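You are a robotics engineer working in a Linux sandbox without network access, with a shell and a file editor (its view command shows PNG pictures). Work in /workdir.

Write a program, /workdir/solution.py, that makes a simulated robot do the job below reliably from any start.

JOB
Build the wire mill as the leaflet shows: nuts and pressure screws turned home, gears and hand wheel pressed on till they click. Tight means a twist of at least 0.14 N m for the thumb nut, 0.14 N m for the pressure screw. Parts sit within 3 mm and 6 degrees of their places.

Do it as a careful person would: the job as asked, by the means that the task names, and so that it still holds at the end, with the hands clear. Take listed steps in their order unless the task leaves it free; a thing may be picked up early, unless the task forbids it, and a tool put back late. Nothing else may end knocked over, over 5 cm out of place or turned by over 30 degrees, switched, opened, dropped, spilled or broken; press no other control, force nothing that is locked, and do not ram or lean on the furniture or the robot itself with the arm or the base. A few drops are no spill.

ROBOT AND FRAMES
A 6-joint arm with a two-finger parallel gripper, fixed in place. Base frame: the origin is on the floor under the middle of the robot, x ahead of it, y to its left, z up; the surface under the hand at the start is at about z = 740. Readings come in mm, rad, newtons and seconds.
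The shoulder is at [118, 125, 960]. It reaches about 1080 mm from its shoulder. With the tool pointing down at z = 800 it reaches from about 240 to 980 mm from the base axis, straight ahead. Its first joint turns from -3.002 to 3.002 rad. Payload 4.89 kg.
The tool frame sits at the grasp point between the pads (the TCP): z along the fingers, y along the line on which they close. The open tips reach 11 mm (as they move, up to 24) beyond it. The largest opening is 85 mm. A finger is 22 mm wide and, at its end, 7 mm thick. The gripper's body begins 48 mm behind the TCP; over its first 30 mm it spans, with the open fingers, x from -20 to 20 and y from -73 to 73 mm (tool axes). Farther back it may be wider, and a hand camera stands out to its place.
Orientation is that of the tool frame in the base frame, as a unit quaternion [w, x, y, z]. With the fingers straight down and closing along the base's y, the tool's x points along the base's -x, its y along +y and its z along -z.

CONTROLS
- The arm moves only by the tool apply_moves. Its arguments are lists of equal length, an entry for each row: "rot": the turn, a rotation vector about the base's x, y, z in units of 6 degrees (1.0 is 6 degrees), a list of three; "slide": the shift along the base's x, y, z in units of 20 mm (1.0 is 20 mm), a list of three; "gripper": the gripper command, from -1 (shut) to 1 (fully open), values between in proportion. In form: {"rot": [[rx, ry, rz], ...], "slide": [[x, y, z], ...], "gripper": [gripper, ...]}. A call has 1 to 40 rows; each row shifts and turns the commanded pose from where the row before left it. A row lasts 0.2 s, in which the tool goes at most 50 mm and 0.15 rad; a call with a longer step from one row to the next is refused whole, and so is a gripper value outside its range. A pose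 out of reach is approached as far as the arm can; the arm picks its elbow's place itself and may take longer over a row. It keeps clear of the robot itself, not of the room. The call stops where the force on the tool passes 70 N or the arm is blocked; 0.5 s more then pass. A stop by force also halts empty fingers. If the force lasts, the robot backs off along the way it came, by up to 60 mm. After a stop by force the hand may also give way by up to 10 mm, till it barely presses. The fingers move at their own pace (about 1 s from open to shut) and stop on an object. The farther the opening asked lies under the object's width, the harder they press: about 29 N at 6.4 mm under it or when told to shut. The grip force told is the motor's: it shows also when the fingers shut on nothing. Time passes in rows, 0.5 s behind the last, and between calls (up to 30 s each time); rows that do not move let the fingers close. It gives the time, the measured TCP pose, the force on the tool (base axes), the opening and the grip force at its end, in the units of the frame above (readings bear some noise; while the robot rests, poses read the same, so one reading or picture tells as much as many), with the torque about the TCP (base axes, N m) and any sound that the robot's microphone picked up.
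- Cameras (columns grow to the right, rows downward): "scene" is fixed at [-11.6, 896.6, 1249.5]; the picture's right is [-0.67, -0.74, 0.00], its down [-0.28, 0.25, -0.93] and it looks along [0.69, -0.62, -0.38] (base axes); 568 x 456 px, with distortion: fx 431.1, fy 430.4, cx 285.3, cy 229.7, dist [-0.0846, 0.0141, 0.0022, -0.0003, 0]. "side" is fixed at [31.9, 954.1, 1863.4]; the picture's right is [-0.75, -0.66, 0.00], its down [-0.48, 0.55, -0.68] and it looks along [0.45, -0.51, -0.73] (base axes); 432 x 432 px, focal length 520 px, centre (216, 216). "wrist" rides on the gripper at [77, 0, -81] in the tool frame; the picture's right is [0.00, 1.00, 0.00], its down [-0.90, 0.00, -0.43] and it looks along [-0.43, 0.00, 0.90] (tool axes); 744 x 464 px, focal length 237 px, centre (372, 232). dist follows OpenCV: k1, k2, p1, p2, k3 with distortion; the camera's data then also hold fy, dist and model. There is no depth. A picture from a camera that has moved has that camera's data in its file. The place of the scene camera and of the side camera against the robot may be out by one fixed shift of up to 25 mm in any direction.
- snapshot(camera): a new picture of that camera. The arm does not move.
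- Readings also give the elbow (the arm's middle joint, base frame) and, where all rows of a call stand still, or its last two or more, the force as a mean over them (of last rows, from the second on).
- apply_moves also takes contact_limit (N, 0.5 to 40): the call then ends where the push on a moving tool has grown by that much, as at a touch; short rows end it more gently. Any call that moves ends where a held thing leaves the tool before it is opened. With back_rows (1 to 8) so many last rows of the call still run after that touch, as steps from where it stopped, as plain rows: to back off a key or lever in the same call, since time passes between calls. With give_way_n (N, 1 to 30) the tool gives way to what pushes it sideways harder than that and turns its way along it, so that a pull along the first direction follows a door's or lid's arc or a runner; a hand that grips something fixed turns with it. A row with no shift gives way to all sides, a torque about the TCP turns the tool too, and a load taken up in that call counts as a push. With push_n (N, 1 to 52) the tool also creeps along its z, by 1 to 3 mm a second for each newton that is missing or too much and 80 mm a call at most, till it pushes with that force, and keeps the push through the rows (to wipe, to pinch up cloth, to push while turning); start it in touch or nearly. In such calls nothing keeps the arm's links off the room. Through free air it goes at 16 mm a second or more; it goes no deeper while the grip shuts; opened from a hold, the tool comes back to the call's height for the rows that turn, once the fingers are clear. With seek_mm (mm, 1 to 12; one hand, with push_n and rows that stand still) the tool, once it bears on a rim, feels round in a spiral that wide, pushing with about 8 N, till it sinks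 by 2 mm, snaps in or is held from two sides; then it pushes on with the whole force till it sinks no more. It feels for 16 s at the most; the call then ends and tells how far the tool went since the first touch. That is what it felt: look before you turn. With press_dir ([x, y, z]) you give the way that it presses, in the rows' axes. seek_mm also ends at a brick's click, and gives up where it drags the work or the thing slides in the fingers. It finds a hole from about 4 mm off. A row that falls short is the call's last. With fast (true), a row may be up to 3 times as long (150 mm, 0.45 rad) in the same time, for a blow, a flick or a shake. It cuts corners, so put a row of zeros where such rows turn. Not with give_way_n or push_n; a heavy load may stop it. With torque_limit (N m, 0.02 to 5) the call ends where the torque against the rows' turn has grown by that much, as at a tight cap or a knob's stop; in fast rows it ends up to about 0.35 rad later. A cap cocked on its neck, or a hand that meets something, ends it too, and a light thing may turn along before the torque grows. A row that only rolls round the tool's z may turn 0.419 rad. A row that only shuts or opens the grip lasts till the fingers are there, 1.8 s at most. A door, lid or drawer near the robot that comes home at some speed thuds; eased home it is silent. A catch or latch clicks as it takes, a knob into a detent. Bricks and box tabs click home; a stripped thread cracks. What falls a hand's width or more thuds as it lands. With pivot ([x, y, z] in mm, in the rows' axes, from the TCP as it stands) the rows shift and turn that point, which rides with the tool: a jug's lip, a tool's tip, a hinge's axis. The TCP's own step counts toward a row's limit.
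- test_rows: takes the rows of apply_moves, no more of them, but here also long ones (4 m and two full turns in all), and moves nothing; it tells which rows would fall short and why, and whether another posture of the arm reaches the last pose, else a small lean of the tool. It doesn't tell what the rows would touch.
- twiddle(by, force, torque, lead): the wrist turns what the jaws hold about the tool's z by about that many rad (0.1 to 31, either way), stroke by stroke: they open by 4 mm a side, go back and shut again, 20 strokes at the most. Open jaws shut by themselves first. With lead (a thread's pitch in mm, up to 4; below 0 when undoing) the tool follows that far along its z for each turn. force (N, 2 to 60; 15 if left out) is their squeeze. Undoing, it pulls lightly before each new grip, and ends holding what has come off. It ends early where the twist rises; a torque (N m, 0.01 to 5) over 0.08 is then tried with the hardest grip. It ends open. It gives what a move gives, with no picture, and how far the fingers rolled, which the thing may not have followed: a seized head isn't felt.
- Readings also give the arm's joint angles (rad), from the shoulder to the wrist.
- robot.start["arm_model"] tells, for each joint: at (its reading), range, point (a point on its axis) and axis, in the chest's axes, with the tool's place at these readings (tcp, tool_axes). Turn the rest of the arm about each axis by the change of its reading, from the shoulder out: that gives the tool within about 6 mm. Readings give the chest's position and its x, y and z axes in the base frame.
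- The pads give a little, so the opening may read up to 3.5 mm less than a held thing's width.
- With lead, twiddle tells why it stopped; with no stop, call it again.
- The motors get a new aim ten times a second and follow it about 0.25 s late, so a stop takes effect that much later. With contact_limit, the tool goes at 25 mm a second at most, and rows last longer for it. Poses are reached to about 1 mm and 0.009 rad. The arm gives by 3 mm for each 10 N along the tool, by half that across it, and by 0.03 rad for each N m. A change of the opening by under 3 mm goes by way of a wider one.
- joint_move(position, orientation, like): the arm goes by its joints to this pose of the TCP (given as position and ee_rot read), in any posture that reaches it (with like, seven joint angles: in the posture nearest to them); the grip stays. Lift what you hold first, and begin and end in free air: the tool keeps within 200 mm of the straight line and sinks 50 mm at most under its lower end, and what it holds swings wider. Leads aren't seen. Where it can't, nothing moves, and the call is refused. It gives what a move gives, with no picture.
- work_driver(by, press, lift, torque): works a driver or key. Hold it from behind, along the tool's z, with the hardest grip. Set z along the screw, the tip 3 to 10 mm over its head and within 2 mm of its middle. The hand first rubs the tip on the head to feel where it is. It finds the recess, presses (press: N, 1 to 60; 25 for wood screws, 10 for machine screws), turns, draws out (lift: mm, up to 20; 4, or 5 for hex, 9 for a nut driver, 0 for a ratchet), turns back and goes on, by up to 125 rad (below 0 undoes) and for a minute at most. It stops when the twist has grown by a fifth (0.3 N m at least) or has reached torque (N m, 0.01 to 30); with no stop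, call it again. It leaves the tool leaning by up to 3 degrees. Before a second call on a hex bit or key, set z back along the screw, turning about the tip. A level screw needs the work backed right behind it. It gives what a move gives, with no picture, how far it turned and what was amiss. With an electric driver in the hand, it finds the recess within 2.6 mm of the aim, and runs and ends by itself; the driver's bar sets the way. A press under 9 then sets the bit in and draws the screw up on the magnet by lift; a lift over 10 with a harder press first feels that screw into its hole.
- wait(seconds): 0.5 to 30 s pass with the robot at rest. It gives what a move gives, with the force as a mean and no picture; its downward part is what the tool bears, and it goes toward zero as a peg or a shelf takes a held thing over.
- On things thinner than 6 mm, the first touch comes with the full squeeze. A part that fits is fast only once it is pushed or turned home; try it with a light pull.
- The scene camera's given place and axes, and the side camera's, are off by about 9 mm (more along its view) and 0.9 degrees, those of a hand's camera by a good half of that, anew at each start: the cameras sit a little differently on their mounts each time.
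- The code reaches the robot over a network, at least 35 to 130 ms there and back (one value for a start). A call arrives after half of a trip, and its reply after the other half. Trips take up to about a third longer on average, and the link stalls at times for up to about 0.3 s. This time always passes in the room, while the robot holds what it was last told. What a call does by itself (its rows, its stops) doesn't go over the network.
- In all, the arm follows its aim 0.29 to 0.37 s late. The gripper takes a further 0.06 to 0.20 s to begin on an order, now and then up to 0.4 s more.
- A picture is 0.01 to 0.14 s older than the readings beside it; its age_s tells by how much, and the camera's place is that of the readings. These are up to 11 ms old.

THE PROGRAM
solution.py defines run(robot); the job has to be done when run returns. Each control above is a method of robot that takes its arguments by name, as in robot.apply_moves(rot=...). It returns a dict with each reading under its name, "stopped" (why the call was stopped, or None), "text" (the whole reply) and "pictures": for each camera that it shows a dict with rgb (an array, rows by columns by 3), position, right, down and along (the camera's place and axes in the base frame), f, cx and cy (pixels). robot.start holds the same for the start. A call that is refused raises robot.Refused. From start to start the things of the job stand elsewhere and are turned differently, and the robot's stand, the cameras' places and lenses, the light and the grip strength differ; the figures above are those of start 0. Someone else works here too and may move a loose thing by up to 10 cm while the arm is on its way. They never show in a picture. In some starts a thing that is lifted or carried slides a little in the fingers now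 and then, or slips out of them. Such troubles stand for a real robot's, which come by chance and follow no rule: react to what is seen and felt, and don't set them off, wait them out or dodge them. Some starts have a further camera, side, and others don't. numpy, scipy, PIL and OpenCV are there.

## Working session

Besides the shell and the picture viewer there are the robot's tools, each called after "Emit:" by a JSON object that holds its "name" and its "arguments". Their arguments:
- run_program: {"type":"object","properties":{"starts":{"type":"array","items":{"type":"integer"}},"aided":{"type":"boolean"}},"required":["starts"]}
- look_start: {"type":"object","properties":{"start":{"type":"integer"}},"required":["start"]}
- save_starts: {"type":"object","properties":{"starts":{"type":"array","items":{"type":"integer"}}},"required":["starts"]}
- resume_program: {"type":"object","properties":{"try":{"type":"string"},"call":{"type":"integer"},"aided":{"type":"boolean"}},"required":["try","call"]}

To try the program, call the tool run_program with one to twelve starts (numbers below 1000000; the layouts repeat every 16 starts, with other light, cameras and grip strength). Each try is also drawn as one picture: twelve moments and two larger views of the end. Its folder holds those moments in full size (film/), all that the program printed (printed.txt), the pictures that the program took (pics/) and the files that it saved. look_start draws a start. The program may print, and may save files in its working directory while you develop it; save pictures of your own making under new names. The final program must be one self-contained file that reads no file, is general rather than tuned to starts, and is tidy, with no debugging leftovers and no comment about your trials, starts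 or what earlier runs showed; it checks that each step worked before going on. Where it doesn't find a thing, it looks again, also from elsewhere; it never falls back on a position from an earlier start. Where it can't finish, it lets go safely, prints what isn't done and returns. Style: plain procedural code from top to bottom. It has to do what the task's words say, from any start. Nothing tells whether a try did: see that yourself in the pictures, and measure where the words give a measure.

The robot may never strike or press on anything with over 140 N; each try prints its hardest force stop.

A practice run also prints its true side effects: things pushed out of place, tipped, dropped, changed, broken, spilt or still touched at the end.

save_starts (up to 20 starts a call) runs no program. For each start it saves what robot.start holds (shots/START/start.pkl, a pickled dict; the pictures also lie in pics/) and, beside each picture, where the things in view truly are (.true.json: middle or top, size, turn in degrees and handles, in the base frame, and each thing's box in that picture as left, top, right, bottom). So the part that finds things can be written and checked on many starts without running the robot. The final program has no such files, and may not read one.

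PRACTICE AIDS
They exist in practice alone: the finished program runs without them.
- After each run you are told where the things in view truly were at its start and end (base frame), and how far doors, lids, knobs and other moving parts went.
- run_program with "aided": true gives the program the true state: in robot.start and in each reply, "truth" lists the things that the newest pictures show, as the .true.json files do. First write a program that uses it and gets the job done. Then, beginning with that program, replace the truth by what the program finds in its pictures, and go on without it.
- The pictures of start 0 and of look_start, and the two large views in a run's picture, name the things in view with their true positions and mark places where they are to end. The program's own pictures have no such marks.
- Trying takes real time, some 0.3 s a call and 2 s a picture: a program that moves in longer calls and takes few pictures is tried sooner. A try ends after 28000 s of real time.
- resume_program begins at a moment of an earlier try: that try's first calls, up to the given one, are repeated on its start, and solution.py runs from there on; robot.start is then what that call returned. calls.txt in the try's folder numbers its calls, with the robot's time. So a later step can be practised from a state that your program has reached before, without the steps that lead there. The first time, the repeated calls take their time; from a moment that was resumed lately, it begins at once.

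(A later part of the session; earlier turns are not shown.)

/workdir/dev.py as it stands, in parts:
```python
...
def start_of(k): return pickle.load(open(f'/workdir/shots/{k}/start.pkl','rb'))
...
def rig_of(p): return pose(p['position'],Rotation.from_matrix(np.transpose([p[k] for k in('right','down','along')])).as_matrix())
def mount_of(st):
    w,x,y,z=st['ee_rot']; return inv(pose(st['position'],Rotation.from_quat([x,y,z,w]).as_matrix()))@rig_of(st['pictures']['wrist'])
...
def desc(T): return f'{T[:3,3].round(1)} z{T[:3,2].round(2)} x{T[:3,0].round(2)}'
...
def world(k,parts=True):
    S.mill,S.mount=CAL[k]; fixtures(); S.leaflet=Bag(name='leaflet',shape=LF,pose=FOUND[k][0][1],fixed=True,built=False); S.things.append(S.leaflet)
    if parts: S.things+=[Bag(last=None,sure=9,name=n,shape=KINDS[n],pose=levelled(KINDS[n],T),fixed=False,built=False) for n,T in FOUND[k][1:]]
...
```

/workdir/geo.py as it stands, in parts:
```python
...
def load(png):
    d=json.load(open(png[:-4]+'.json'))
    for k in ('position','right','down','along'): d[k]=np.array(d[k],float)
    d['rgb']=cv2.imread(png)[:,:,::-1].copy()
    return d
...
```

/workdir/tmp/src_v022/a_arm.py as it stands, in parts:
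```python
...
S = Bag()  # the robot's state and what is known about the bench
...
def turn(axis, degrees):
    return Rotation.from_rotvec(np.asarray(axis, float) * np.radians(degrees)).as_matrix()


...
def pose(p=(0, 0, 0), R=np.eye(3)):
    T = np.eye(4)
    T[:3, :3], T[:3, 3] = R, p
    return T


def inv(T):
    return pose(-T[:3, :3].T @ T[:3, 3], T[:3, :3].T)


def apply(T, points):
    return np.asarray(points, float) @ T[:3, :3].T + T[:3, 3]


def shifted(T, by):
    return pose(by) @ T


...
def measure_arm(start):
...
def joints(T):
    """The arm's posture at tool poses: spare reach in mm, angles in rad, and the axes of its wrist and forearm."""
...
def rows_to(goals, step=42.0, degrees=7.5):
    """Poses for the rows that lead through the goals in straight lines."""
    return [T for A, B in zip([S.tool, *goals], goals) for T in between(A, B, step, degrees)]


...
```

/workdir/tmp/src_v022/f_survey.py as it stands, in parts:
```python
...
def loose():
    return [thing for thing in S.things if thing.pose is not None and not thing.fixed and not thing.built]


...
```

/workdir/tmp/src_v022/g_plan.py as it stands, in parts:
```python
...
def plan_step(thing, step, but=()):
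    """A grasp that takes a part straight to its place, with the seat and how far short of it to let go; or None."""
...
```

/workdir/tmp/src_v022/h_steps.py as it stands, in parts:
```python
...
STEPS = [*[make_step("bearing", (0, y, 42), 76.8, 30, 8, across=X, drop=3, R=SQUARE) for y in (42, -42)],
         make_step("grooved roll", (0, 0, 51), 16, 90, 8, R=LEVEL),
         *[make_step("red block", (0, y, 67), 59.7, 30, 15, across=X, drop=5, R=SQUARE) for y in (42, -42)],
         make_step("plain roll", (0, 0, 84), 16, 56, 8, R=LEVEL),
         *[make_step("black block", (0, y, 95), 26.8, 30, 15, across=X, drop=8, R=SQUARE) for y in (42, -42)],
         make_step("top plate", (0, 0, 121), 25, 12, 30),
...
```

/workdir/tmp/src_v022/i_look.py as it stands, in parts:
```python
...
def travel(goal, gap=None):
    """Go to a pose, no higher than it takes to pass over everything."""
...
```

```bash
cd /workdir && cat src/j_work.py
```

```text
# ---------------------------------------------------------------- handling the parts

GIVE = 0.3  # how far the arm gives along the tool, in mm for each N


def touch(T, limit, step=5):
    """Move towards a pose until the push grows by a limit. Returns whether it did."""
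    stopped = follow(rows_to([T], step), contact_limit=limit)
    check_grip(stopped)
    return bool(stopped)


def take_up(thing, grasp):
    """Pick a part up. Returns False if things no longer lie as planned."""
    S.failed.append(thing.pose @ grasp.G)
    travel(thing.pose @ grasp.G @ pose(-HOVER * Z), grasp.opening)
    if not confirm(thing):
        S.failed.pop()
        return False
    T, width = thing.pose @ grasp.G, grasp.pinch.width
    go(T @ pose(-14 * Z), step=16)
    if not touch(T, 5, 3.5):
        aim(T)
    elif apart(S.tool, T)[0] < 3.5:
        go(S.tool @ pose(-Z))
    else:
        note('bumped', apart(S.tool, T)[0], S.force)
        go(T @ pose(-HOVER * Z), step=16)
        forget(thing)
        look_around(thing.last[:3, 3])
        return False
    planned, seen = inv(grasp.G), inv(S.tool) @ thing.pose
    grip(0)
    S.hold = shifted(planned, (seen - planned)[:3, 3] * (1, 0, 1))
    S.held, S.grasp = thing, grasp
    forget(thing)
    note('gripped', thing.name, width, S.gap, seen[:3, 3] - planned[:3, 3])
    if abs(S.gap - width) > 4:
        let_go(thing.last, 40)
        raise Trouble(f"the fingers missed the {thing.name}")
    S.failed.pop()
    go(shifted(S.tool, 24 * Z), step=8)
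    return True


def let_go(T, back, opening=None):
    """Open the fingers, take the part to be at T and draw back along them."""
    S.held.pose, S.held = T, None
    grip(opening or S.grasp.opening)
    go(S.tool @ pose(-back * Z), step=14)


def put_down(seat, drop):
    """Set the held part down as seat says, or let go of it from drop mm above that."""
    s, planned = S.held.shape, seat @ S.grasp.G
    travel(shifted(planned, (drop + 20) * Z))
    look_in_hand()
    if tilt(seat @ inv(S.hold)) > max(30, tilt(planned) + 3) or not reachable(seat @ inv(S.hold)):
        seat = standing(s, (planned @ S.hold)[:3, :3], seat[:2, 3], seat[2, 3] + lowest(s, seat[:3, :3]))
    go(shifted(seat @ inv(S.hold), (drop + 7) * Z), step=12)
    touch(shifted(seat @ inv(S.hold), (drop or -3) * Z), 3, 1.2)
    let_go(seat if seat is S.held.last else tipped(s, seat), 30)


def way_left(step):
    return (step.pose[:3, 3] - (S.tool @ S.hold)[:3, 3]) @ step.way


def seek(step, reach, drop):
    """Push the held part on. If it is stuck more than drop mm short, feel round for the way in, reach mm wide."""
    push, left = {"push_n": 8, "press_dir": (S.mill[:3, :3] @ step.way).tolist()}, way_left(step)
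    check_grip(follow([S.tool] * 8, **push))
    note('pressed', left, way_left(step), S.force)
    if way_left(step) > max(left - 2, drop + 2):
        check_grip(follow([S.tool] * 3, seek_mm=reach, **push))
        note('sought', way_left(step), S.force)


def slide_in(step, drop):
    """Slide the held part on till it is drop mm short of its place. Returns whether it got there."""
    for _ in range(4):
        first = min(max(6, way_left(step) - step.entry + 6), way_left(step) - drop)
        met = touch(shifted(S.tool, step.way * first), 4, 2)
        note('entered', met, way_left(step), S.force)
        if way_left(step) < step.entry - 3.5:
            met = touch(shifted(S.tool, step.way * (way_left(step) - drop)), 8)
            note('deep', met, way_left(step), drop, S.force)
            if not met or way_left(step) < drop + 2.5:
                return True
        seek(step, 3, drop)
        if not drop + 2.5 < way_left(step) < step.entry - 3.5:
            break
    return way_left(step) < drop + 2.5


def is_in_hole():
    """Whether the held screw, eased off what it stands on, is held from the side."""
    low = S.tool
    go(shifted(low, (1 + GIVE * max(0, S.force[2] + 2)) * Z))
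    held = touch(shifted(low, Z) @ pose(4 * Y), 4, 1)
    note('felt', held, (S.tool - low)[:3, 3], S.force)
    go(low)
    return held


def stand_in(step):
    """Lower a screw till it touches. Returns whether its tip has found the hole."""
    if not touch(shifted(S.tool, (way_left(step) + 6) * step.way), 4, 2):
        return False
    note('entered', way_left(step), S.force)
    if way_left(step) > 2:
        seek(step, 3, 0)
    if is_in_hole():
        return True
    seek(step, 6, -step.entry)
    return is_in_hole()


def insert(step, plan):
    """Bring the held part to its place, feeling for the way in where it bears on a rim."""
    def short_by(mm):
        return shifted(plan.seat @ inv(S.hold), -step.way * mm)

    travel(short_by(step.entry + step.lead))
    for _ in range(3):
        look_in_hand()
        go(short_by(step.entry + step.lead))
        if not touch(short_by(step.entry + 3), 6):
            aim(short_by(step.entry + 3))
        if stand_in(step) if step.name == "pressure screw" else slide_in(step, plan.drop):
            return
        go(shifted(S.tool, -step.way * (step.entry + step.lead - way_left(step))), step=8)
    raise Trouble(f"the {step.name} does not go into its place")


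def roll_to(yaw, gap, **options):
    """Set the fingers, then roll the upright tool to a yaw."""
    by = yaw - unwound_yaw(S.tool)
    n = int(abs(by) / 23) + 1
    rows = [pose(S.tool[:3, 3], turn(Z, by * i / n) @ S.tool[:3, :3]) for i in range(n + 1)]
    return follow(rows, [gap] * len(rows), **options)


def tighten():
    """Twist with the hardest grip. Returns whether the twist rose to well over what counts as tight."""
    for torque in (0.22, 0.175):
        stopped = take(S.robot.twiddle(by=0.9, torque=torque))
        note('twiddle', torque, stopped)
        if "rose" in (stopped or ""):
            return True
    return False


def turn_home(step):
    """Run a nut or a screw down its thread with a grip that slides before it strips, then tighten it."""
    nut = step.name == "thumb nut"
    width, tips = (21.4, 123.5) if nut else (50.8, 138.5)
    place = np.r_[step.pose[:2, 3], tips + tip_reach(width)]
    free = unwound_yaw(S.tool) + np.degrees(joints(S.tool).roll)
    middle, half = (free, 140) if nut else (90 if free > 0 else -90, 60)
    half = min(half, 165 - abs(middle - free))
    start, tight = pose(place, hand(middle + half)), False
    S.asked = width + 9
    above = shifted(S.tool, max(0, place[2] + 35 - S.tool[2, 3]) * Z)
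    go(above, above, shifted(start, 35 * Z), shifted(start, 25 * Z))
    touch(start, 6)
    for stroke in range(int(1800 / half)):
        aim(start, 1.6 if stroke else 0.7)
        stopped = roll_to(middle - half, width - 117 / width, torque_limit=0.1)
        step.turns += (middle + half - unwound_yaw(S.tool)) / 360
        note('stroke', stroke, step.turns, S.gap, S.reply["grip_force"], S.force, S.reply["ft_torque"], unwound_yaw(S.tool) - middle, stopped)
        if S.gap < width - 1.7:
            break
        roll_to(middle + half, width + 9)
        if stopped:
            aim(start)
            tight = tighten()
            if tight:
                break
            roll_to(middle + half, width + 9)
    S.asked = width + 9
    go(S.tool, shifted(S.tool, 45 * Z), step=14)
    if not tight or step.turns < 3.5:
        raise Trouble(f"the {step.name} does not turn home")


def press_home(step):
    """Push a gear or the wheel along its shaft with the edges of both fingertips till it clicks."""
    face, gap = (9.6 if step.name == "hand wheel" else 7), 14
    R = turn(X, 12) @ hand(90)
    home = pose(step.pose[:3, 3] - face * Y - R @ (-11, 0, tip_reach(gap)), R)
    start = shifted(home, (step.part.pose[1, 3] - step.pose[1, 3] - 6) * Y)
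    travel(shifted(start, (0, -8, 40)), gap)
    go(start, step=14)
    aim(start)
    for limit in (7, 10, 14, 14):
        if "snap" not in S.heard:
            met = touch(shifted(home, 3 * Y), limit, 1)
            note('press', limit, met, S.tool[:3, 3] - home[:3, 3], S.force, S.heard)
    go(start, step=6)
    go(shifted(start, (0, -8, 40)), step=14)
    if "snap" not in S.heard:
        raise Trouble(f"the {step.name} does not click")


# ---------------------------------------------------------------- building the mill

def in_the_way(thing, step, planner):
    """The loose parts that have to go before a planner finds a grasp for a part."""
    def distance(other):
        return min(apart(other.pose, T)[0] for T in (thing.pose, step.pose))

    near = sorted((t for t in loose() if t is not thing and distance(t) < 200),
                  key=lambda other: distance(other) + 999 * (other.name in CRADLED), reverse=True)
    if not near or not planner(thing, step, near):
        return []
    for other in list(near):
        rest = [t for t in near if t is not other]
        if rest and planner(thing, step, rest):
            near = rest
    return near


def next_move(step):
    """The part to take up next for a step, the plan for it, and whether that brings it to its place."""
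    things = hunt(step.name)
    plans = [(plan.cost, i, plan) for i, thing in enumerate(things) for plan in [plan_step(thing, step)] if plan]
    if plans:
        return things[min(plans)[1]], min(plans)[2], True
    asides = [(thing, plan, False) for thing in things for plan in [plan_aside(thing, step)] if plan]
    for thing, plan, _ in asides if step.name not in CRADLED else []:
        moved = Bag(**vars(thing) | {"pose": tipped(thing.shape, plan.seat)})
        if min(angle(thing.pose[2, :3], seat[2, :3]) for seat, _ in seats_of(thing, step)) > 10:
            return thing, plan, False
        if plan_step(moved, step, [thing]):
            return thing, plan, False
    for planner in [plan_step] if asides else [plan_step, plan_aside]:
        for other in in_the_way(things[0], step, planner):
            plan = plan_aside(other, next(s for s in STEPS if s.name == other.name))
            if plan:
                return other, plan, False
    if not asides:
        for thing in things:
            thing.shape.doubted += [thing.pose] * 2
            forget(thing)
        raise Trouble(f"there is no way to grasp the {step.name}")
    return asides[0]


def bring(step):
    """Get a part into its place, by way of the mat where it has to be turned or another one is in the way."""
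    for _ in range(12):
        thing, plan, direct = next_move(step)
        note('plan', thing.name, direct, plan.pinch.width, plan.opening, plan.cost, plan.drop, tilt(thing.pose @ plan.G), tilt(plan.seat @ plan.G), thing.pose)
        if not take_up(thing, plan):
            continue
        if not direct:
            put_down(plan.seat, plan.drop)
            continue
        S.heard = ""
        insert(step, plan)
        seat = plan.seat
        if step.fasten == "press":
            if not plan.drop:
                touch(shifted(S.tool, (way_left(step) + 3) * Y), 7, 1)
                note('pushed', way_left(step), S.heard)
            seat = shifted(seat, -way_left(step) * Y)
        step.part, thing.built = thing, True
        return let_go(seat, 10 if step.fasten == "turn" else 45, min(85, plan.pinch.width + 7))
    raise Trouble(f"the {step.name} could not be brought to its place")


def home_of(thing, step):
    """The pose in which a part is to end."""
    R = step.pose[:3, :3] if thing.pose is None else thing.pose[:3, :3]
    return shifted(twin(thing.shape, step.pose, pose(R=R)), step.sink * step.way)


def fasten(step):
    """Press or turn a part home where its step calls for that, and check that it is there."""
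    thing = step.part
    if step.fasten == "press" and "snap" not in S.heard:
        press_home(step)
    if step.fasten == "turn":
        turn_home(step)
    thing.pose = home = home_of(thing, step)
    if step.fasten != "press":
        between_posts = step.across @ X > 0
        view = look(home[:3, 3], 190, np.copysign(70, unwound_yaw(S.tool)), 20, 3) if between_posts else snapshot()
        study(view)
        if not (is_home(seen_in_mill(thing, step, home, [view]), home)
                or is_home(seen_in_mill(thing, step, home, look_at_mill()), home)):
            raise Trouble(f"the {step.name} is not to be seen in its place")


def recover(step):
    """After a mishap, put back what is still held, or else look where the part has got to."""
    if S.held and is_gripped():
        return put_down(S.held.last, 0)
    thing, p = S.held or step.part, S.tool[:3, 3]
    if S.held:
        S.held = None
        grip(S.grasp.pinch.width + 7)
    go(S.tool @ pose(-25 * Z), step=14)
    if not thing or thing.name != step.name or not thing.built and np.hypot(*(p - step.pose[:3, 3])[:2]) > 60:
        return look_around(p)
    thing.pose = home = home_of(thing, step)
    views = look_at_mill()
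    thing.pose = seen_in_mill(thing, step, home, views)
    thing.built = is_home(thing.pose, home) or thing.pose is not None and bool(step.fasten)
    step.part = thing if thing.built else None
    if thing.pose is None:
        update(views, reach=260)


def carry_out(step):
    """Do one step of the leaflet, over again where something goes amiss."""
    troubles = []
    while len(troubles) < 10 and all(troubles.count(why) < 3 or "slipped" in why for why in troubles):
        try:
            if troubles:
                recover(step)
            if not step.part:
                bring(step)
            return fasten(step)
        except (Trouble, S.robot.Refused) as error:
            troubles.append(str(error))
            note('TROUBLE', str(error))
    raise Trouble(troubles[-1])


def leave():
    """Set down what is still held, if need be right below the hand, and take the hand clear of everything."""
    try:
        if S.held and is_gripped():
            put_down(S.held.last, 0)
    except (Trouble, S.robot.Refused) as error:
        print(f"Could not put the part back: {error}.")
    if S.held and is_gripped():
        follow(rows_to([shifted(S.tool, (TABLE - S.tool[2, 3]) * Z)], 5), contact_limit=4)
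        grip(min(85, S.gap + 15))
    follow(rows_to([shifted(S.tool, 60 * Z)]))


def run(robot):
    S.robot, S.reply, S.mill, S.mount = robot, robot.start, pose(752 * Z), np.eye(4)
    S.back_wall, S.side_wall = np.inf, -np.inf
    S.things, S.failed, S.held, S.asked, S.heard = [], [], None, 85, ""
    measure_arm(robot.start)
    take(robot.start)
    done = 0
    try:
        survey(find_mill())
        for step in STEPS:
            note('STEP', done, step.name)
            carry_out(step)
            done += 1
    except Exception as error:
        note('CRASH', __import__('traceback').format_exc())
        print(f"Stopped: {error}. Not done: {', '.join(step.name for step in STEPS[done:])}.")
    leave()
```

```bash
cd /workdir && cat runs/022_start79/printed.txt | tail -5; wc -l runs/022_start79/calls.txt; tail -40 runs/022_start79/calls.txt | cut -c1-170; cat tmp/t63.py; ls runs/022_start79/pics | tail -12
```

```text
Stopped: the arm did not get through: out of reach. Not done: top plate, thumb nut, thumb nut, white gear, black gear, hand wheel, pressure screw, pressure screw, pinion.
317 runs/022_start79/calls.txt
278 529.9 s apply_moves
279 531.2 s apply_moves
280 532.5 s apply_moves
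281 533.7 s apply_moves
282 535.8 s apply_moves
283 536.0 s snapshot
284 537.4 s apply_moves
285 540.2 s apply_moves
286 541.5 s apply_moves
287 542.9 s apply_moves
288 547.5 s apply_moves
289 547.6 s snapshot
290 549.5 s apply_moves
291 551.1 s apply_moves
292 552.7 s apply_moves
293 554.1 s apply_moves
294 555.3 s apply_moves
295 556.5 s apply_moves
296 558.4 s apply_moves
297 558.5 s snapshot
298 559.9 s apply_moves
299 562.3 s apply_moves
300 563.7 s apply_moves
301 565.0 s apply_moves
302 569.5 s apply_moves
303 569.6 s snapshot
304 571.4 s apply_moves
305 573.2 s apply_moves
306 574.2 s apply_moves
307 575.8 s apply_moves
308 577.1 s apply_moves
309 578.4 s apply_moves
310 579.6 s apply_moves
311 581.5 s apply_moves
312 581.6 s snapshot
313 583.2 s apply_moves
314 585.8 s apply_moves
315 587.2 s apply_moves
316 588.7 s apply_moves
317 590.1 s apply_moves
exec(open('/workdir/dev.py').read())
import sys
run=sys.argv[1]; a,b=int(sys.argv[2]),int(sys.argv[3])
fs=sorted(glob.glob(f'/workdir/runs/{run}/pics/*_wrist.png'),key=lambda f:int(f.split('/')[-1].split('_')[0]))
ims=[]
for i,f in enumerate(fs):
    if a<=i<b:
        p=geo.load(f); im=cv2.resize(p['rgb'][::-1,::-1,::-1],None,fx=.66,fy=.66,interpolation=cv2.INTER_AREA).copy(); cv2.putText(im,f'{i} '+f.split('/')[-1][:3],(5,20),0,.7,(0,255,255),2); ims.append(im)
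        T=rig_of(p)@inv(NOM); print(i,f.split('/')[-1],desc(T),round(float(tilt(T))))
mont(ims,3,'tmp/o.png')
312_wrist.json
312_wrist.png
321_wrist.json
321_wrist.png
327_wrist.json
327_wrist.png
335_wrist.json
335_wrist.png
342_wrist.json
342_wrist.png
351_wrist.json
351_wrist.png
```

```bash
cd /workdir && ls runs/022_start79/pics/*wrist.png | wc -l; python tmp/t63.py 022_start79 36 60
```

```text
60
36 186_wrist.png [664.8 574.  834.3] z[ 0.19  0.33 -0.92] x[-0.46 -0.8  -0.38] 23
37 196_wrist.png [671.  606.6 804.2] z[ 0.62 -0.35 -0.7 ] x[ 0.61 -0.35  0.71] 46
38 203_wrist.png [677.8 605.  849.8] z[ 0. -0. -1.] x[-0.5  -0.86 -0.  ] 4
39 213_wrist.png [720.7 409.  930.1] z[-0.  0. -1.] x[-1. -0.  0.] 4
40 224_wrist.png [730.6 382.5 942.1] z[ 0.12 -0.31 -0.94] x[-0.32  0.88 -0.34] 20
41 227_wrist.png [646.1 718.3 837.8] z[-0.    0.13 -0.99] x[-0.    0.99  0.13] 8
42 234_wrist.png [722.7 450.4 912.8] z[ 0.    0.13 -0.99] x[-0.    0.99  0.13] 9
43 244_wrist.png [721.  444.5 889. ] z[ 0.01  0.11 -0.99] x[-0.    0.99  0.11] 8
44 246_wrist.png [722.4 147.8 845.9] z[ 0.  0. -1.] x[0.94 0.34 0.01] 4
45 257_wrist.png [720.7 490.4 926.7] z[ 0. -0. -1.] x[1. 0. 0.] 4
46 269_wrist.png [730.4 516.9 972.7] z[ 0.12  0.32 -0.94] x[-0.32 -0.88 -0.34] 20
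47 272_wrist.png [587.6 221.9 843.6] z[ 0.  0. -1.] x[-0.82  0.57 -0.  ] 4
48 279_wrist.png [720.7 407.6 924.8] z[ 0.01  0.   -1.  ] x[-1.    0.01 -0.01] 4
49 291_wrist.png [729.6 432.6 970.6] z[ 0.12  0.32 -0.94] x[-0.32 -0.88 -0.34] 20
50 293_wrist.png [693.4 741.5 840.1] z[ 0.5   0.05 -0.86] x[0.86 0.08 0.5 ] 30
51 306_wrist.png [732.7 547.9 912.4] z[ 0.11  0.24 -0.96] x[-0.4  -0.87 -0.26] 16
52 308_wrist.png [756.9 514.2 925.1] z[ 0.25  0.   -0.96] x[-0.96 -0.   -0.25] 15
53 310_wrist.png [732.6 478.5 924.3] z[ 0.11 -0.24 -0.96] x[-0.41  0.87 -0.26] 16
54 312_wrist.png [732.7 649.5 845.9] z[ 0.01  0.13 -0.99] x[0.07 0.99 0.13] 8
55 321_wrist.png [734.9 654.6 808.2] z[ 0.01  0.13 -0.99] x[0.07 0.99 0.13] 9
56 327_wrist.png [732.1 649.6 848.7] z[ 0.01  0.14 -0.99] x[0.07 0.99 0.14] 9
57 335_wrist.png [729.5 657.8 807.2] z[ 0.01  0.13 -0.99] x[0.08 0.99 0.13] 8
58 342_wrist.png [731.2 650.6 846.8] z[ 0.02  0.13 -0.99] x[0.08 0.99 0.13] 9
59 351_wrist.png [731.  660.2 809.3] z[ 0.01  0.13 -0.99] x[0.07 0.99 0.13] 8
```

View /workdir/tmp/o.png

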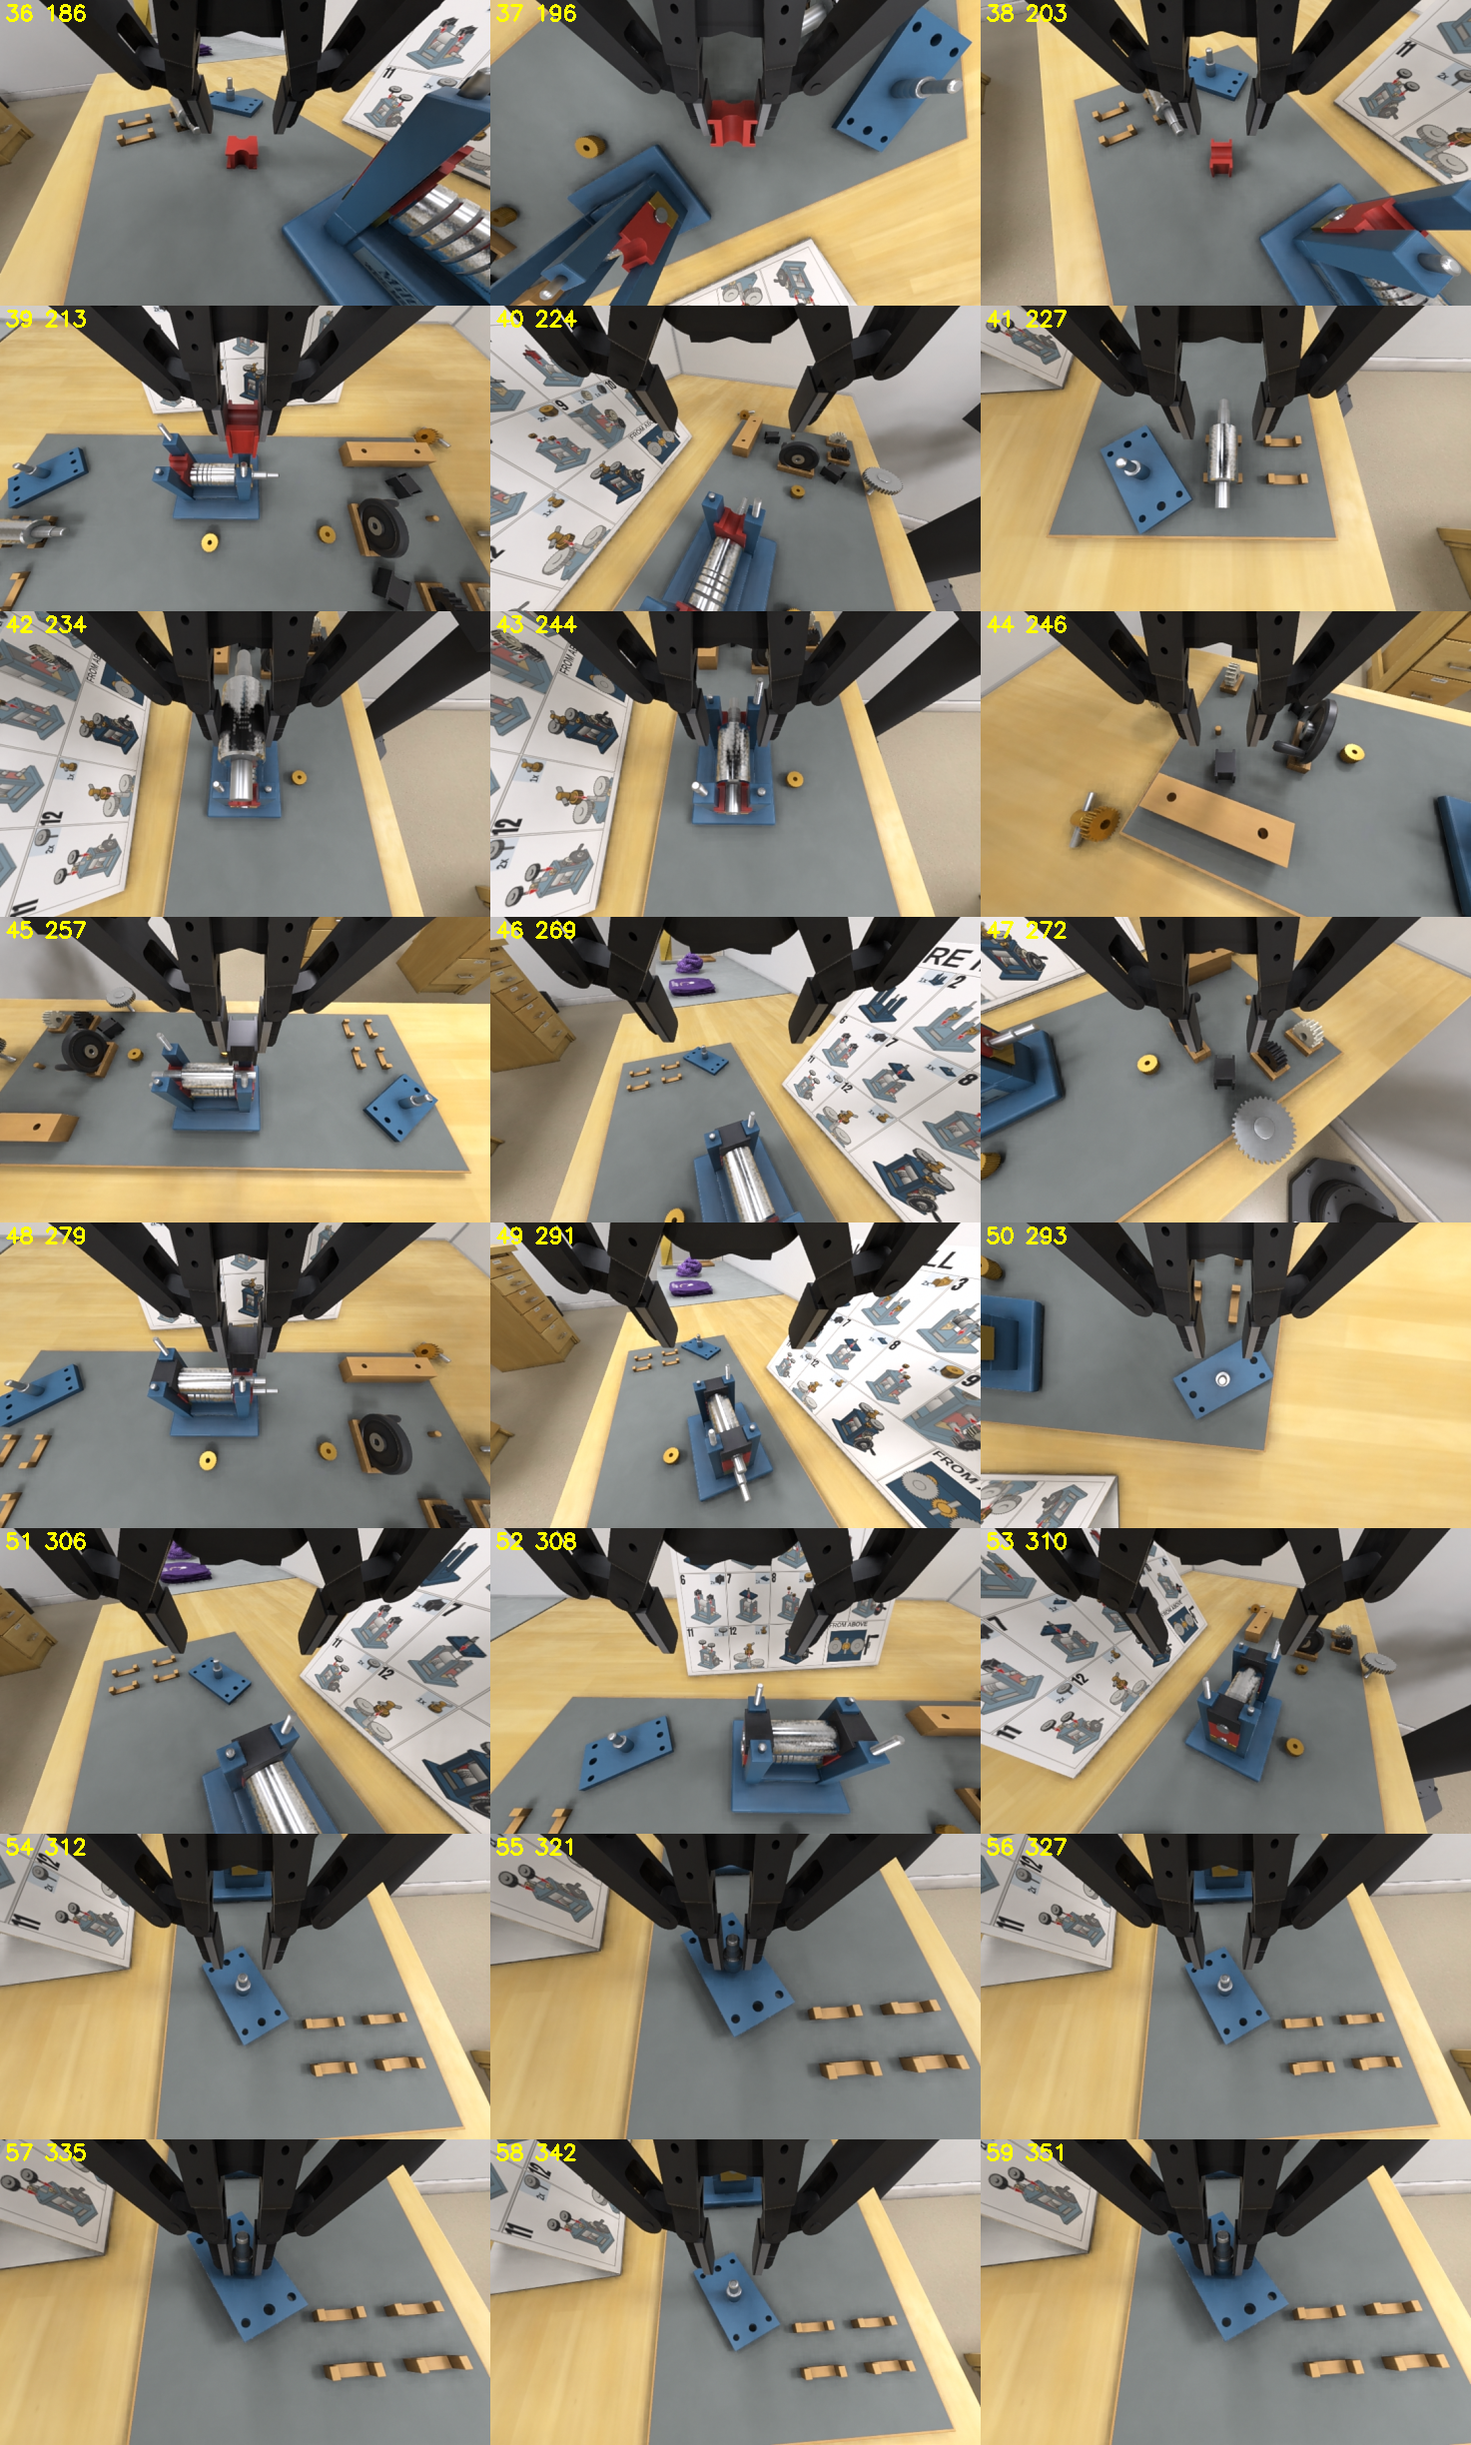

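```bash
cd /workdir && cat dev.py | head -120; cat tmp/t31.py; cat tmp/t62.py
```

```text
"""offline harness: exec(open('dev.py').read())"""
import os; os.environ['OPENBLAS_NUM_THREADS']='1'
import sys,glob,json,pickle,time; sys.path.insert(0,'/workdir')
for _f in sorted(glob.glob('/workdir/src/*.py')): exec(compile(open(_f).read(),_f,'exec'))
import geo; from mont import mont
np.set_printoptions(precision=2,suppress=True,linewidth=170)
NOM=pose((77,0,-81),np.array([[0,1,0],[-.90,0,-.43],[-.43,0,.90]]).T)
def rundir(k): return glob.glob(f'/workdir/runs/01[01]_start{k}')[0]
def start_of(k): return pickle.load(open(f'/workdir/shots/{k}/start.pkl','rb'))
def truth_of(k):
    d=json.load(open(glob.glob(f'/workdir/shots/{k}/**/*scene.true.json',recursive=True)[0])); return d['things'] if isinstance(d,dict) else d
def true_mill(k):
    g=[t for t in truth_of(k) if t['name']=='black steel gear'][0]; R=turn(Z,g['yaw']); return pose(np.array(g['centre'])-R@[-150,-285,15],R)
def rig_of(p): return pose(p['position'],Rotation.from_matrix(np.transpose([p[k] for k in('right','down','along')])).as_matrix())
def mount_of(st):
    w,x,y,z=st['ee_rot']; return inv(pose(st['position'],Rotation.from_quat([x,y,z,w]).as_matrix()))@rig_of(st['pictures']['wrist'])
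def load_views(k,which=None):
    st=start_of(k); N=mount_of(st); d=rundir(k); fs=sorted(glob.glob(d+'/pics/*_wrist.png'))[1:]
    L=[l.split() for l in open(d+'/printed.txt') if l.startswith('PIC')]; V=[]
    for i,(f,l) in enumerate(zip(fs,L)):
        if which is not None and i not in which: continue
        p=geo.load(f); S.tool=inv(S.mill)@rig_of(p)@inv(N); S.gap=85; v=view_of(p); v.tag=l[1]
        if l[2][0]=='[': v.at=np.array(json.loads(l[2]))
        V.append(v)
    return V
def overlay(s,T,view,k=3,pad=8,but=None,size=None):
    rows=seen_edges(s,T,view,but)
    if len(rows)==0: return np.zeros((20,20,3),np.uint8)
    m=measure(view,rows,T,2); lo=np.maximum(m.uv.min(0).astype(int)-pad,0); hi=m.uv.max(0).astype(int)+pad
    im=view.rgb[lo[1]:hi[1],lo[0]:hi[0],::-1]
    if size: k=size/max(im.shape[:2])
    im=cv2.resize(im,None,fx=k,fy=k,interpolation=cv2.INTER_CUBIC)
    for q,e,g in zip(m.uv,m.offset,m.contrast):
        cv2.circle(im,tuple((((q-lo+.5)*k-.5)*16).astype(int)),14,(0,255,0) if abs(e)<.8 and g>4 else (255,0,255),-1,cv2.LINE_AA,4)
    return im[::-1,::-1].copy()
def allrows(s,eye):
    s.edges, s.sides = np.reshape(s.edges, (-1, 7)), np.reshape(s.sides, (-1, 8))
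    centre, axis, r = s.sides[:, :3], s.sides[:, 3:6], s.sides[:, 6:7]
    out = eye - centre - axis * np.sum((eye - centre) * axis, axis=1, keepdims=True)
    k = abs(r) / (np.linalg.norm(out, axis=1, keepdims=True) + 1e-9)
    limb = centre + abs(r) * k * unit(out) + r * np.sqrt(abs(1 - k * k)) * np.cross(axis, unit(out))
    return np.vstack([s.edges, np.hstack([limb, axis, s.sides[:, 7:]])])
def pfit(build,x,data,spans=(5,3,2,2,1.5),free=None,hand=True):
    """data: (mill,mount,T,view)"""
    x=dict(x); free=free or list(x)
    for span in spans:
        s=build(Bag(**x)); pl=planes_of(s.solids); alt=[build(Bag(**{**x,f:x[f]+1e-4})) for f in free]; J=[];o=[];W=[]
        for S.mill,S.mount,T,v in data:
            eye=camera(v)[:3,3]; e=apply(inv(T),eye); rows=allrows(s,e); P=apply(T,rows[:,:3]); uv,d=project(v,P)
            ok=~hidden(pl,rows[:,:3],e)&(d>30)&(uv>4).all(1)&(uv<v.size-5).all(1)
            if hand: ok&=~hidden(screens(v,T[:3,3],400,None),P,eye,.6)
            if ok.sum()<3: continue
            m=measure(v,rows[ok],T,span)
            J.append(np.array([np.sum(((allrows(a,e)-rows)[ok,:3]@T[:3,:3].T)*m.pull,1)/1e-4 for a in alt]).T); o.append(m.offset); W.append(np.minimum(m.pixels,5)*m.straight*m.contrast**2/(m.contrast**2+100))
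        J=np.vstack(J);o=np.concatenate(o);W=np.concatenate(W);st=np.zeros(len(free))
        for k in(.6,.4,.3,.2,.2):
            JW=J.T*(W/(1+((o-J@st)/(k*span))**2)); st=np.linalg.solve(JW@J+np.eye(len(free))*.3,JW@o)
        for f,d in zip(free,st): x[f]+=d
    print(' '.join(f'{f}={x[f]:.2f}' for f in free),'| med',np.median(abs(o[W>.5])).round(2)); return x
TN={'bronze_bearing':'bearing','red_spring_block':'red block','black_pressure_block':'black block','top_plate':'top plate','brass_pinion':'pinion','thumb_nut':'thumb nut','pressure_screw':'pressure screw','hand_wheel':'hand wheel','black_steel_gear':'black gear'}
CAL=pickle.load(open('/workdir/tmp/cal.pkl','rb'))
def desc(T): return f'{T[:3,3].round(1)} z{T[:3,2].round(2)} x{T[:3,0].round(2)}'
def fixtures():
    S.things=[Bag(name='frame',shape=FRAME,pose=np.eye(4),fixed=True,built=True)]+[Bag(built=False,name='holder',shape=finish(holder_shape(*h[2:])),pose=pose((*h[:2],0)),fixed=True) for h in HOLDERS]
CR={'grooved roll':pose((-145,275,19.5),turn(X,90)),'plain roll':pose((-75,275,19.5),turn(X,90)),'black gear':pose((-150,-285,15),turn(X,90)),'white gear':pose((-150,-345,15),turn(X,90)),'hand wheel':pose((-63,-221,36),turn(X,90))}
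COUNT={'bearing':2,'red block':2,'black block':2,'thumb nut':2,'pressure screw':2}
FOUND=pickle.load(open('/workdir/tmp/found.pkl','rb')); LF=finish(leaflet_shape())
def world(k,parts=True):
    S.mill,S.mount=CAL[k]; fixtures(); S.leaflet=Bag(name='leaflet',shape=LF,pose=FOUND[k][0][1],fixed=True,built=False); S.things.append(S.leaflet)
    if parts: S.things+=[Bag(last=None,sure=9,name=n,shape=KINDS[n],pose=levelled(KINDS[n],T),fixed=False,built=False) for n,T in FOUND[k][1:]]
def note(*a): pass
def replay(run,n):
    """restore S from the dev log at picture n of a run and return its view"""
    d=f'/workdir/runs/{run}'; s=pickle.load(open(f'{d}/st/p{n}.pkl','rb')); S.mill,S.mount,S.tool,S.gap,S.hold=s['mill'],s['mount'],s['tool'],s['gap'],s['hold']
    hs=iter(HOLDERS); S.things=[]; S.truth=s['truth']; S.heldname=s['held']
    for nm,T,b in s['things']:
        sh={'frame':FRAME,'leaflet':LF}.get(nm) or (HS[len([t for t in S.things if t.name=='holder'])] if nm=='holder' else KINDS[nm])
        S.things.append(Bag(last=None,sure=9,name=nm,shape=sh,pose=T,built=b,fixed=nm in('frame','leaflet','holder')))
        if nm=='leaflet': S.leaflet=S.things[-1]
    S.grey=s.get('grey',getattr(S,'grey',None))
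    return view_of(geo.load(sorted(glob.glob(d+'/pics/*_wrist.png'),key=lambda f:int(f.split('/')[-1].split('_')[0]))[n]))
HS=[finish(holder_shape(*h[2:])) for h in HOLDERS]
def crop(v,p,half=60,k=3):
    u,w=project(v,np.array(p,float))[0].astype(int); im=cv2.getRectSubPix(v.rgb,(2*half,2*half),(float(u),float(w)))
    return cv2.resize(im[::-1,::-1,::-1],None,fx=k,fy=k,interpolation=cv2.INTER_CUBIC)
S.heard=""; S.held=None; S.failed=[]; S.back_wall,S.side_wall=420,-700
def restore(run,step):
    s=pickle.load(open(f'/workdir/runs/{run}/state{step}.pkl','rb')); S.mill,S.mount=s['mill'],s['mount']; S.things=[]; measure_arm(start_of(int(run.split('start')[1])%16))
    for nm,T,b in s['things']:
        sh={'frame':FRAME,'leaflet':LF}.get(nm) or (HS[len([t for t in S.things if t.name=='holder'])] if nm=='holder' else KINDS[nm])
        S.things.append(Bag(last=None,sure=9,name=nm,shape=sh,pose=T,built=b,fixed=nm in('frame','leaflet','holder')))
        if nm=='leaflet': S.leaflet=S.things[-1]
exec(open('/workdir/dev.py').read())
def hunt(name): return [t for t in loose() if t.name==name]
for k in map(int,sys.argv[1:]):
    world(k); measure_arm(start_of(k)); S.tool=pose((0,0,200),hand(0)); out=[]; t0=time.time()
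    for st in STEPS:
        msg=st.name[:9]; p=None
        for rep in range(6):
            try: th,p,direct=next_move(st)
            except Trouble as e: msg+=' BLOCKED '+str([desc(t.pose) for t in hunt(st.name)]); p=None; th=hunt(st.name)[0]; break
            if direct: break
            new=tipped(th.shape,p.seat)
            msg+=f' [{th.name[:9]} w{p.pinch.width:.0f} {tilt(th.pose@p.G):.0f}>{tilt(p.seat@p.G):.0f} up{th.pose[2,2]:.2f}>{p.seat[2,2]:.2f}>{new[2,2]:.2f} d{p.drop:.1f} c{p.cost:.1f}]'; th.pose=new
        else: msg+=' LOOP'; p=None
        if p: msg+=f' w{p.pinch.width:.0f}/{p.opening:.0f} {tilt(th.pose@p.G):.0f}>{tilt(p.seat@p.G):.0f} c{p.cost:.1f}'+(f' d{p.drop}' if p.drop else '')
        if not p or '[' in msg or p.cost>4 or tilt(th.pose@p.G)>40 : out.append(msg)
        th.pose=st.pose; th.built=True
    print(k,f'{time.time()-t0:.0f}s','\n    '.join(out),flush=True)
exec(open('/workdir/dev.py').read())
for run,n in (('021_start68',82),('021_start64',72)):
  measure_arm(start_of(int(run.split('start')[1])%16))
  v=replay(run,n)
  def hunt(name): return [t for t in loose() if t.name==name]
  g=[t for t in S.things if t.name=='pinion'][0]
  for a in (6,14,-30):
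    g.built=False; g.pose=pose((0.3,-.5,161),turn(Z,a)); c=time.process_time()
    try:
        t,p,d=next_move(STEPS[16]); print(t.name,d,desc(t.pose@p.G),p.opening,'|',desc(p.seat),time.process_time()-c)
    except Trouble as e: print(e)
```

```bash
cd /workdir && cat > tmp/t68.py <<'E'
exec(open('/workdir/dev.py').read())
def hunt(name): return [t for t in loose() if t.name==name]
world(15); measure_arm(start_of(15))
fs=sorted(glob.glob(f'/workdir/runs/022_start79/pics/*_wrist.png'),key=lambda f:int(f.split('/')[-1].split('_')[0]))
N=mount_of(start_of(79%16))
S.tool=inv(S.mill)@rig_of(geo.load(fs[54]))@inv(N)
print(desc(S.mill),desc(S.tool),joints(S.tool).spare,np.degrees(joints(S.tool).roll))
for st in STEPS[:8]:
    t=hunt(st.name)[0]; t.pose=st.pose; t.built=True
th=hunt('top plate')[0]; print(desc(th.pose)); th.pose=th.pose.copy(); th.pose[:2,3]=apply(inv(S.mill),(732,659,760))[:2]
step=STEPS[8]
for yaw in range(0,180,20):
    th.pose[:3,:3]=turn(Z,yaw)
    plan=plan_step(th,step)
    if not plan: print(yaw,None); continue
    T=th.pose@plan.G; keep=S.tool; S.tool=shifted(T,24*Z); S.held=th; S.hold=inv(plan.G); P=th.pose; th.pose=None
    got=[]
    def go(*goals,**k): got.extend(rows_to(goals,**k))
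    travel(shifted(plan.seat@plan.G,-step.way*(step.entry+step.lead)))
    got=np.array(got); j=joints(got)
    print(yaw,desc(T),joints(T).spare.round(),'\n   ',j.spare.round(),'\n   ',got[:,2,3].round(),'\n   ',np.degrees(j.roll).round())
    S.tool=keep; S.held=None; th.pose=P
E
python tmp/t68.py
```

```text
[720.6 450.2 751.8] z[0. 0. 1.] x[1. 0. 0.] [ 11.9 199.3  93.5] z[ 0.01  0.13 -0.99] x[0.07 0.99 0.13] 5.718433702346829 128.68977910107088
[ 12.3 293.9  10. ] z[-0. -0.  1.] x[0.81 0.58 0.  ]Traceback (most recent call last):
  File "/workdir/tmp/t68.py", line 19, in <module>
    travel(shifted(plan.seat@plan.G,-step.way*(step.entry+step.lead)))
    ~~~~~~^^^^^^^^^^^^^^^^^^^^^^^^^^^^^^^^^^^^^^^^^^^^^^^^^^^^^^^^^^^^
  File "/workdir/src/i_look.py", line 46, in travel
    S.asked = gap or S.asked
                     ^^^^^^^
AttributeError: 'types.SimpleNamespace' object has no attribute 'asked'
```

```bash
cd /workdir && sed -i 's/^world(15); /S.asked=40; world(15); /' tmp/t68.py && python tmp/t68.py | head -40
```

```text
[720.6 450.2 751.8] z[0. 0. 1.] x[1. 0. 0.] [ 11.9 199.3  93.5] z[ 0.01  0.13 -0.99] x[0.07 0.99 0.13] 5.718433702346829 128.68977910107088
[ 12.3 293.9  10. ] z[-0. -0.  1.] x[0.81 0.58 0.  ]
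0 [ 10.4 206.9  37.2] z[ 0.07  0.11 -0.99] x[0.5  0.86 0.13] 16.0 
    [ 10.   5.   5.  23.  40.  60.  81. 102. 121. 128.] 
    [ 92. 122. 122. 149. 176. 185. 185. 185. 185. 185.] 
    [156. 156. 156. 154. 152. 150. 148. 146. 144. 143.]
20 [ 11.1 206.6  37.2] z[ 0.02  0.13 -0.99] x[0.17 0.98 0.13] 10.0 
    [  5.  -0.  -0.  19.  36.  56.  79. 100. 121. 128.] 
    [ 92. 122. 122. 149. 176. 185. 185. 185. 185. 185.] 
    [135. 135. 135. 137. 138. 139. 141. 142. 143. 143.]
40 [ 12.3 204.1  38.2] z[-0.04  0.25 -0.97] x[-0.17  0.95  0.26] 20.0 
    [ 14.  10.  10.  32.  52.  76. 102. 127. 151. 160.] 
    [ 92. 123. 123. 150. 177. 186. 187. 187. 187. 186.] 
    [113. 113. 113. 118. 123. 128. 132. 137. 141. 143.]
60 [ 10.4 206.9  37.2] z[ 0.07  0.11 -0.99] x[0.5  0.86 0.13] 16.0 
    [ 10.  10.  13.  17.  20.  23.  27.  30.  34.  37.  40.  44.  47.  50.  52.  51.  55.  54.  54.  52.  55.  58.  62.  65.  68.  71.  75.  78.  81.  84.  88.  91.  94.
  97. 100. 104. 107. 110. 114. 117. 120. 124. 125.] 
    [ 92.  92.  93.  94.  95.  97.  98.  99.  99. 100. 101. 101. 101. 109. 113. 137. 137. 156. 168. 191. 193. 193. 192. 192. 192. 192. 192. 192. 192. 192. 192. 192. 192.
 192. 192. 192. 192. 191. 190. 188. 187. 186. 185.] 
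    [ 156.  156.  148.  140.  133.  125.  117.  110.  102.   94.   87.   79.   71.   64.   56.   48.   41.   33.   25.   18.   10.    2.   -6.  -13.  -21.  -29.  -36.  -44.
  -52.  -59.  -67.  -75.  -82.  -90.  -98. -106. -113. -121. -129. -136. -144. -152. -155.]
80 [ 11.1 206.6  37.2] z[ 0.02  0.13 -0.99] x[0.17 0.98 0.13] 10.0 
    [  5.   5.   8.  12.  16.  20.  23.  27.  31.  35.  38.  42.  45.  45.  47.  51.  48.  47.  48.  52.  56.  60.  64.  67.  71.  75.  78.  82.  85.  89.  93.  96. 100.
 103. 107. 111. 115. 119. 122. 125.] 
    [ 92.  92.  93.  94.  96.  97.  98.  99.  99. 100. 100. 101. 109. 130. 137. 137. 164. 184. 193. 193. 192. 191. 191. 191. 191. 191. 191. 191. 191. 191. 191. 191. 191.
 191. 191. 190. 189. 188. 187. 185.] 
    [ 135.  135.  127.  120.  112.  104.   97.   89.   81.   74.   66.   58.   51.   43.   35.   28.   20.   12.    5.   -3.  -11.  -18.  -26.  -34.  -41.  -49.  -57.  -65.
  -72.  -80.  -88.  -95. -103. -111. -118. -126. -134. -142. -149. -155.]
100 [ 10.7 206.7  37.2] z[ 0.04  0.12 -0.99] x[0.34 0.93 0.13] 13.0 
    [ 8.  8. 18. 25. 30. 33. 35. 43. 50. 58. 65. 72. 78.] 
    [ 91.  91.  92. 104. 131. 158. 184. 185. 185. 186. 186. 186. 185.] 
    [145. 145. 137. 129. 120. 112. 103.  95.  86.  78.  69.  61.  52.]
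120 [ 10.4 206.9  37.2] z[ 0.07  0.11 -0.99] x[0.5  0.86 0.13] 16.0 
    [ 9.  9. 20. 29. 37. 47. 60. 71. 83. 93. 97.] 
    [ 95.  95. 122. 149. 176. 185. 185. 186. 186. 186. 185.] 
    [156. 156. 147. 138. 130. 121. 112. 103.  94.  85.  82.]
140 [ 11.1 206.6  37.2] z[ 0.02  0.13 -0.99] x[0.17 0.98 0.13] 10.0 
    [ 5. -0. -0. 15. 27. 43. 60. 77. 92. 97.] 
    [ 92. 122. 122. 149. 176. 185. 185. 185. 185. 185.] 
    [135. 135. 135. 127. 119. 110. 102.  94.  85.  82.]
```

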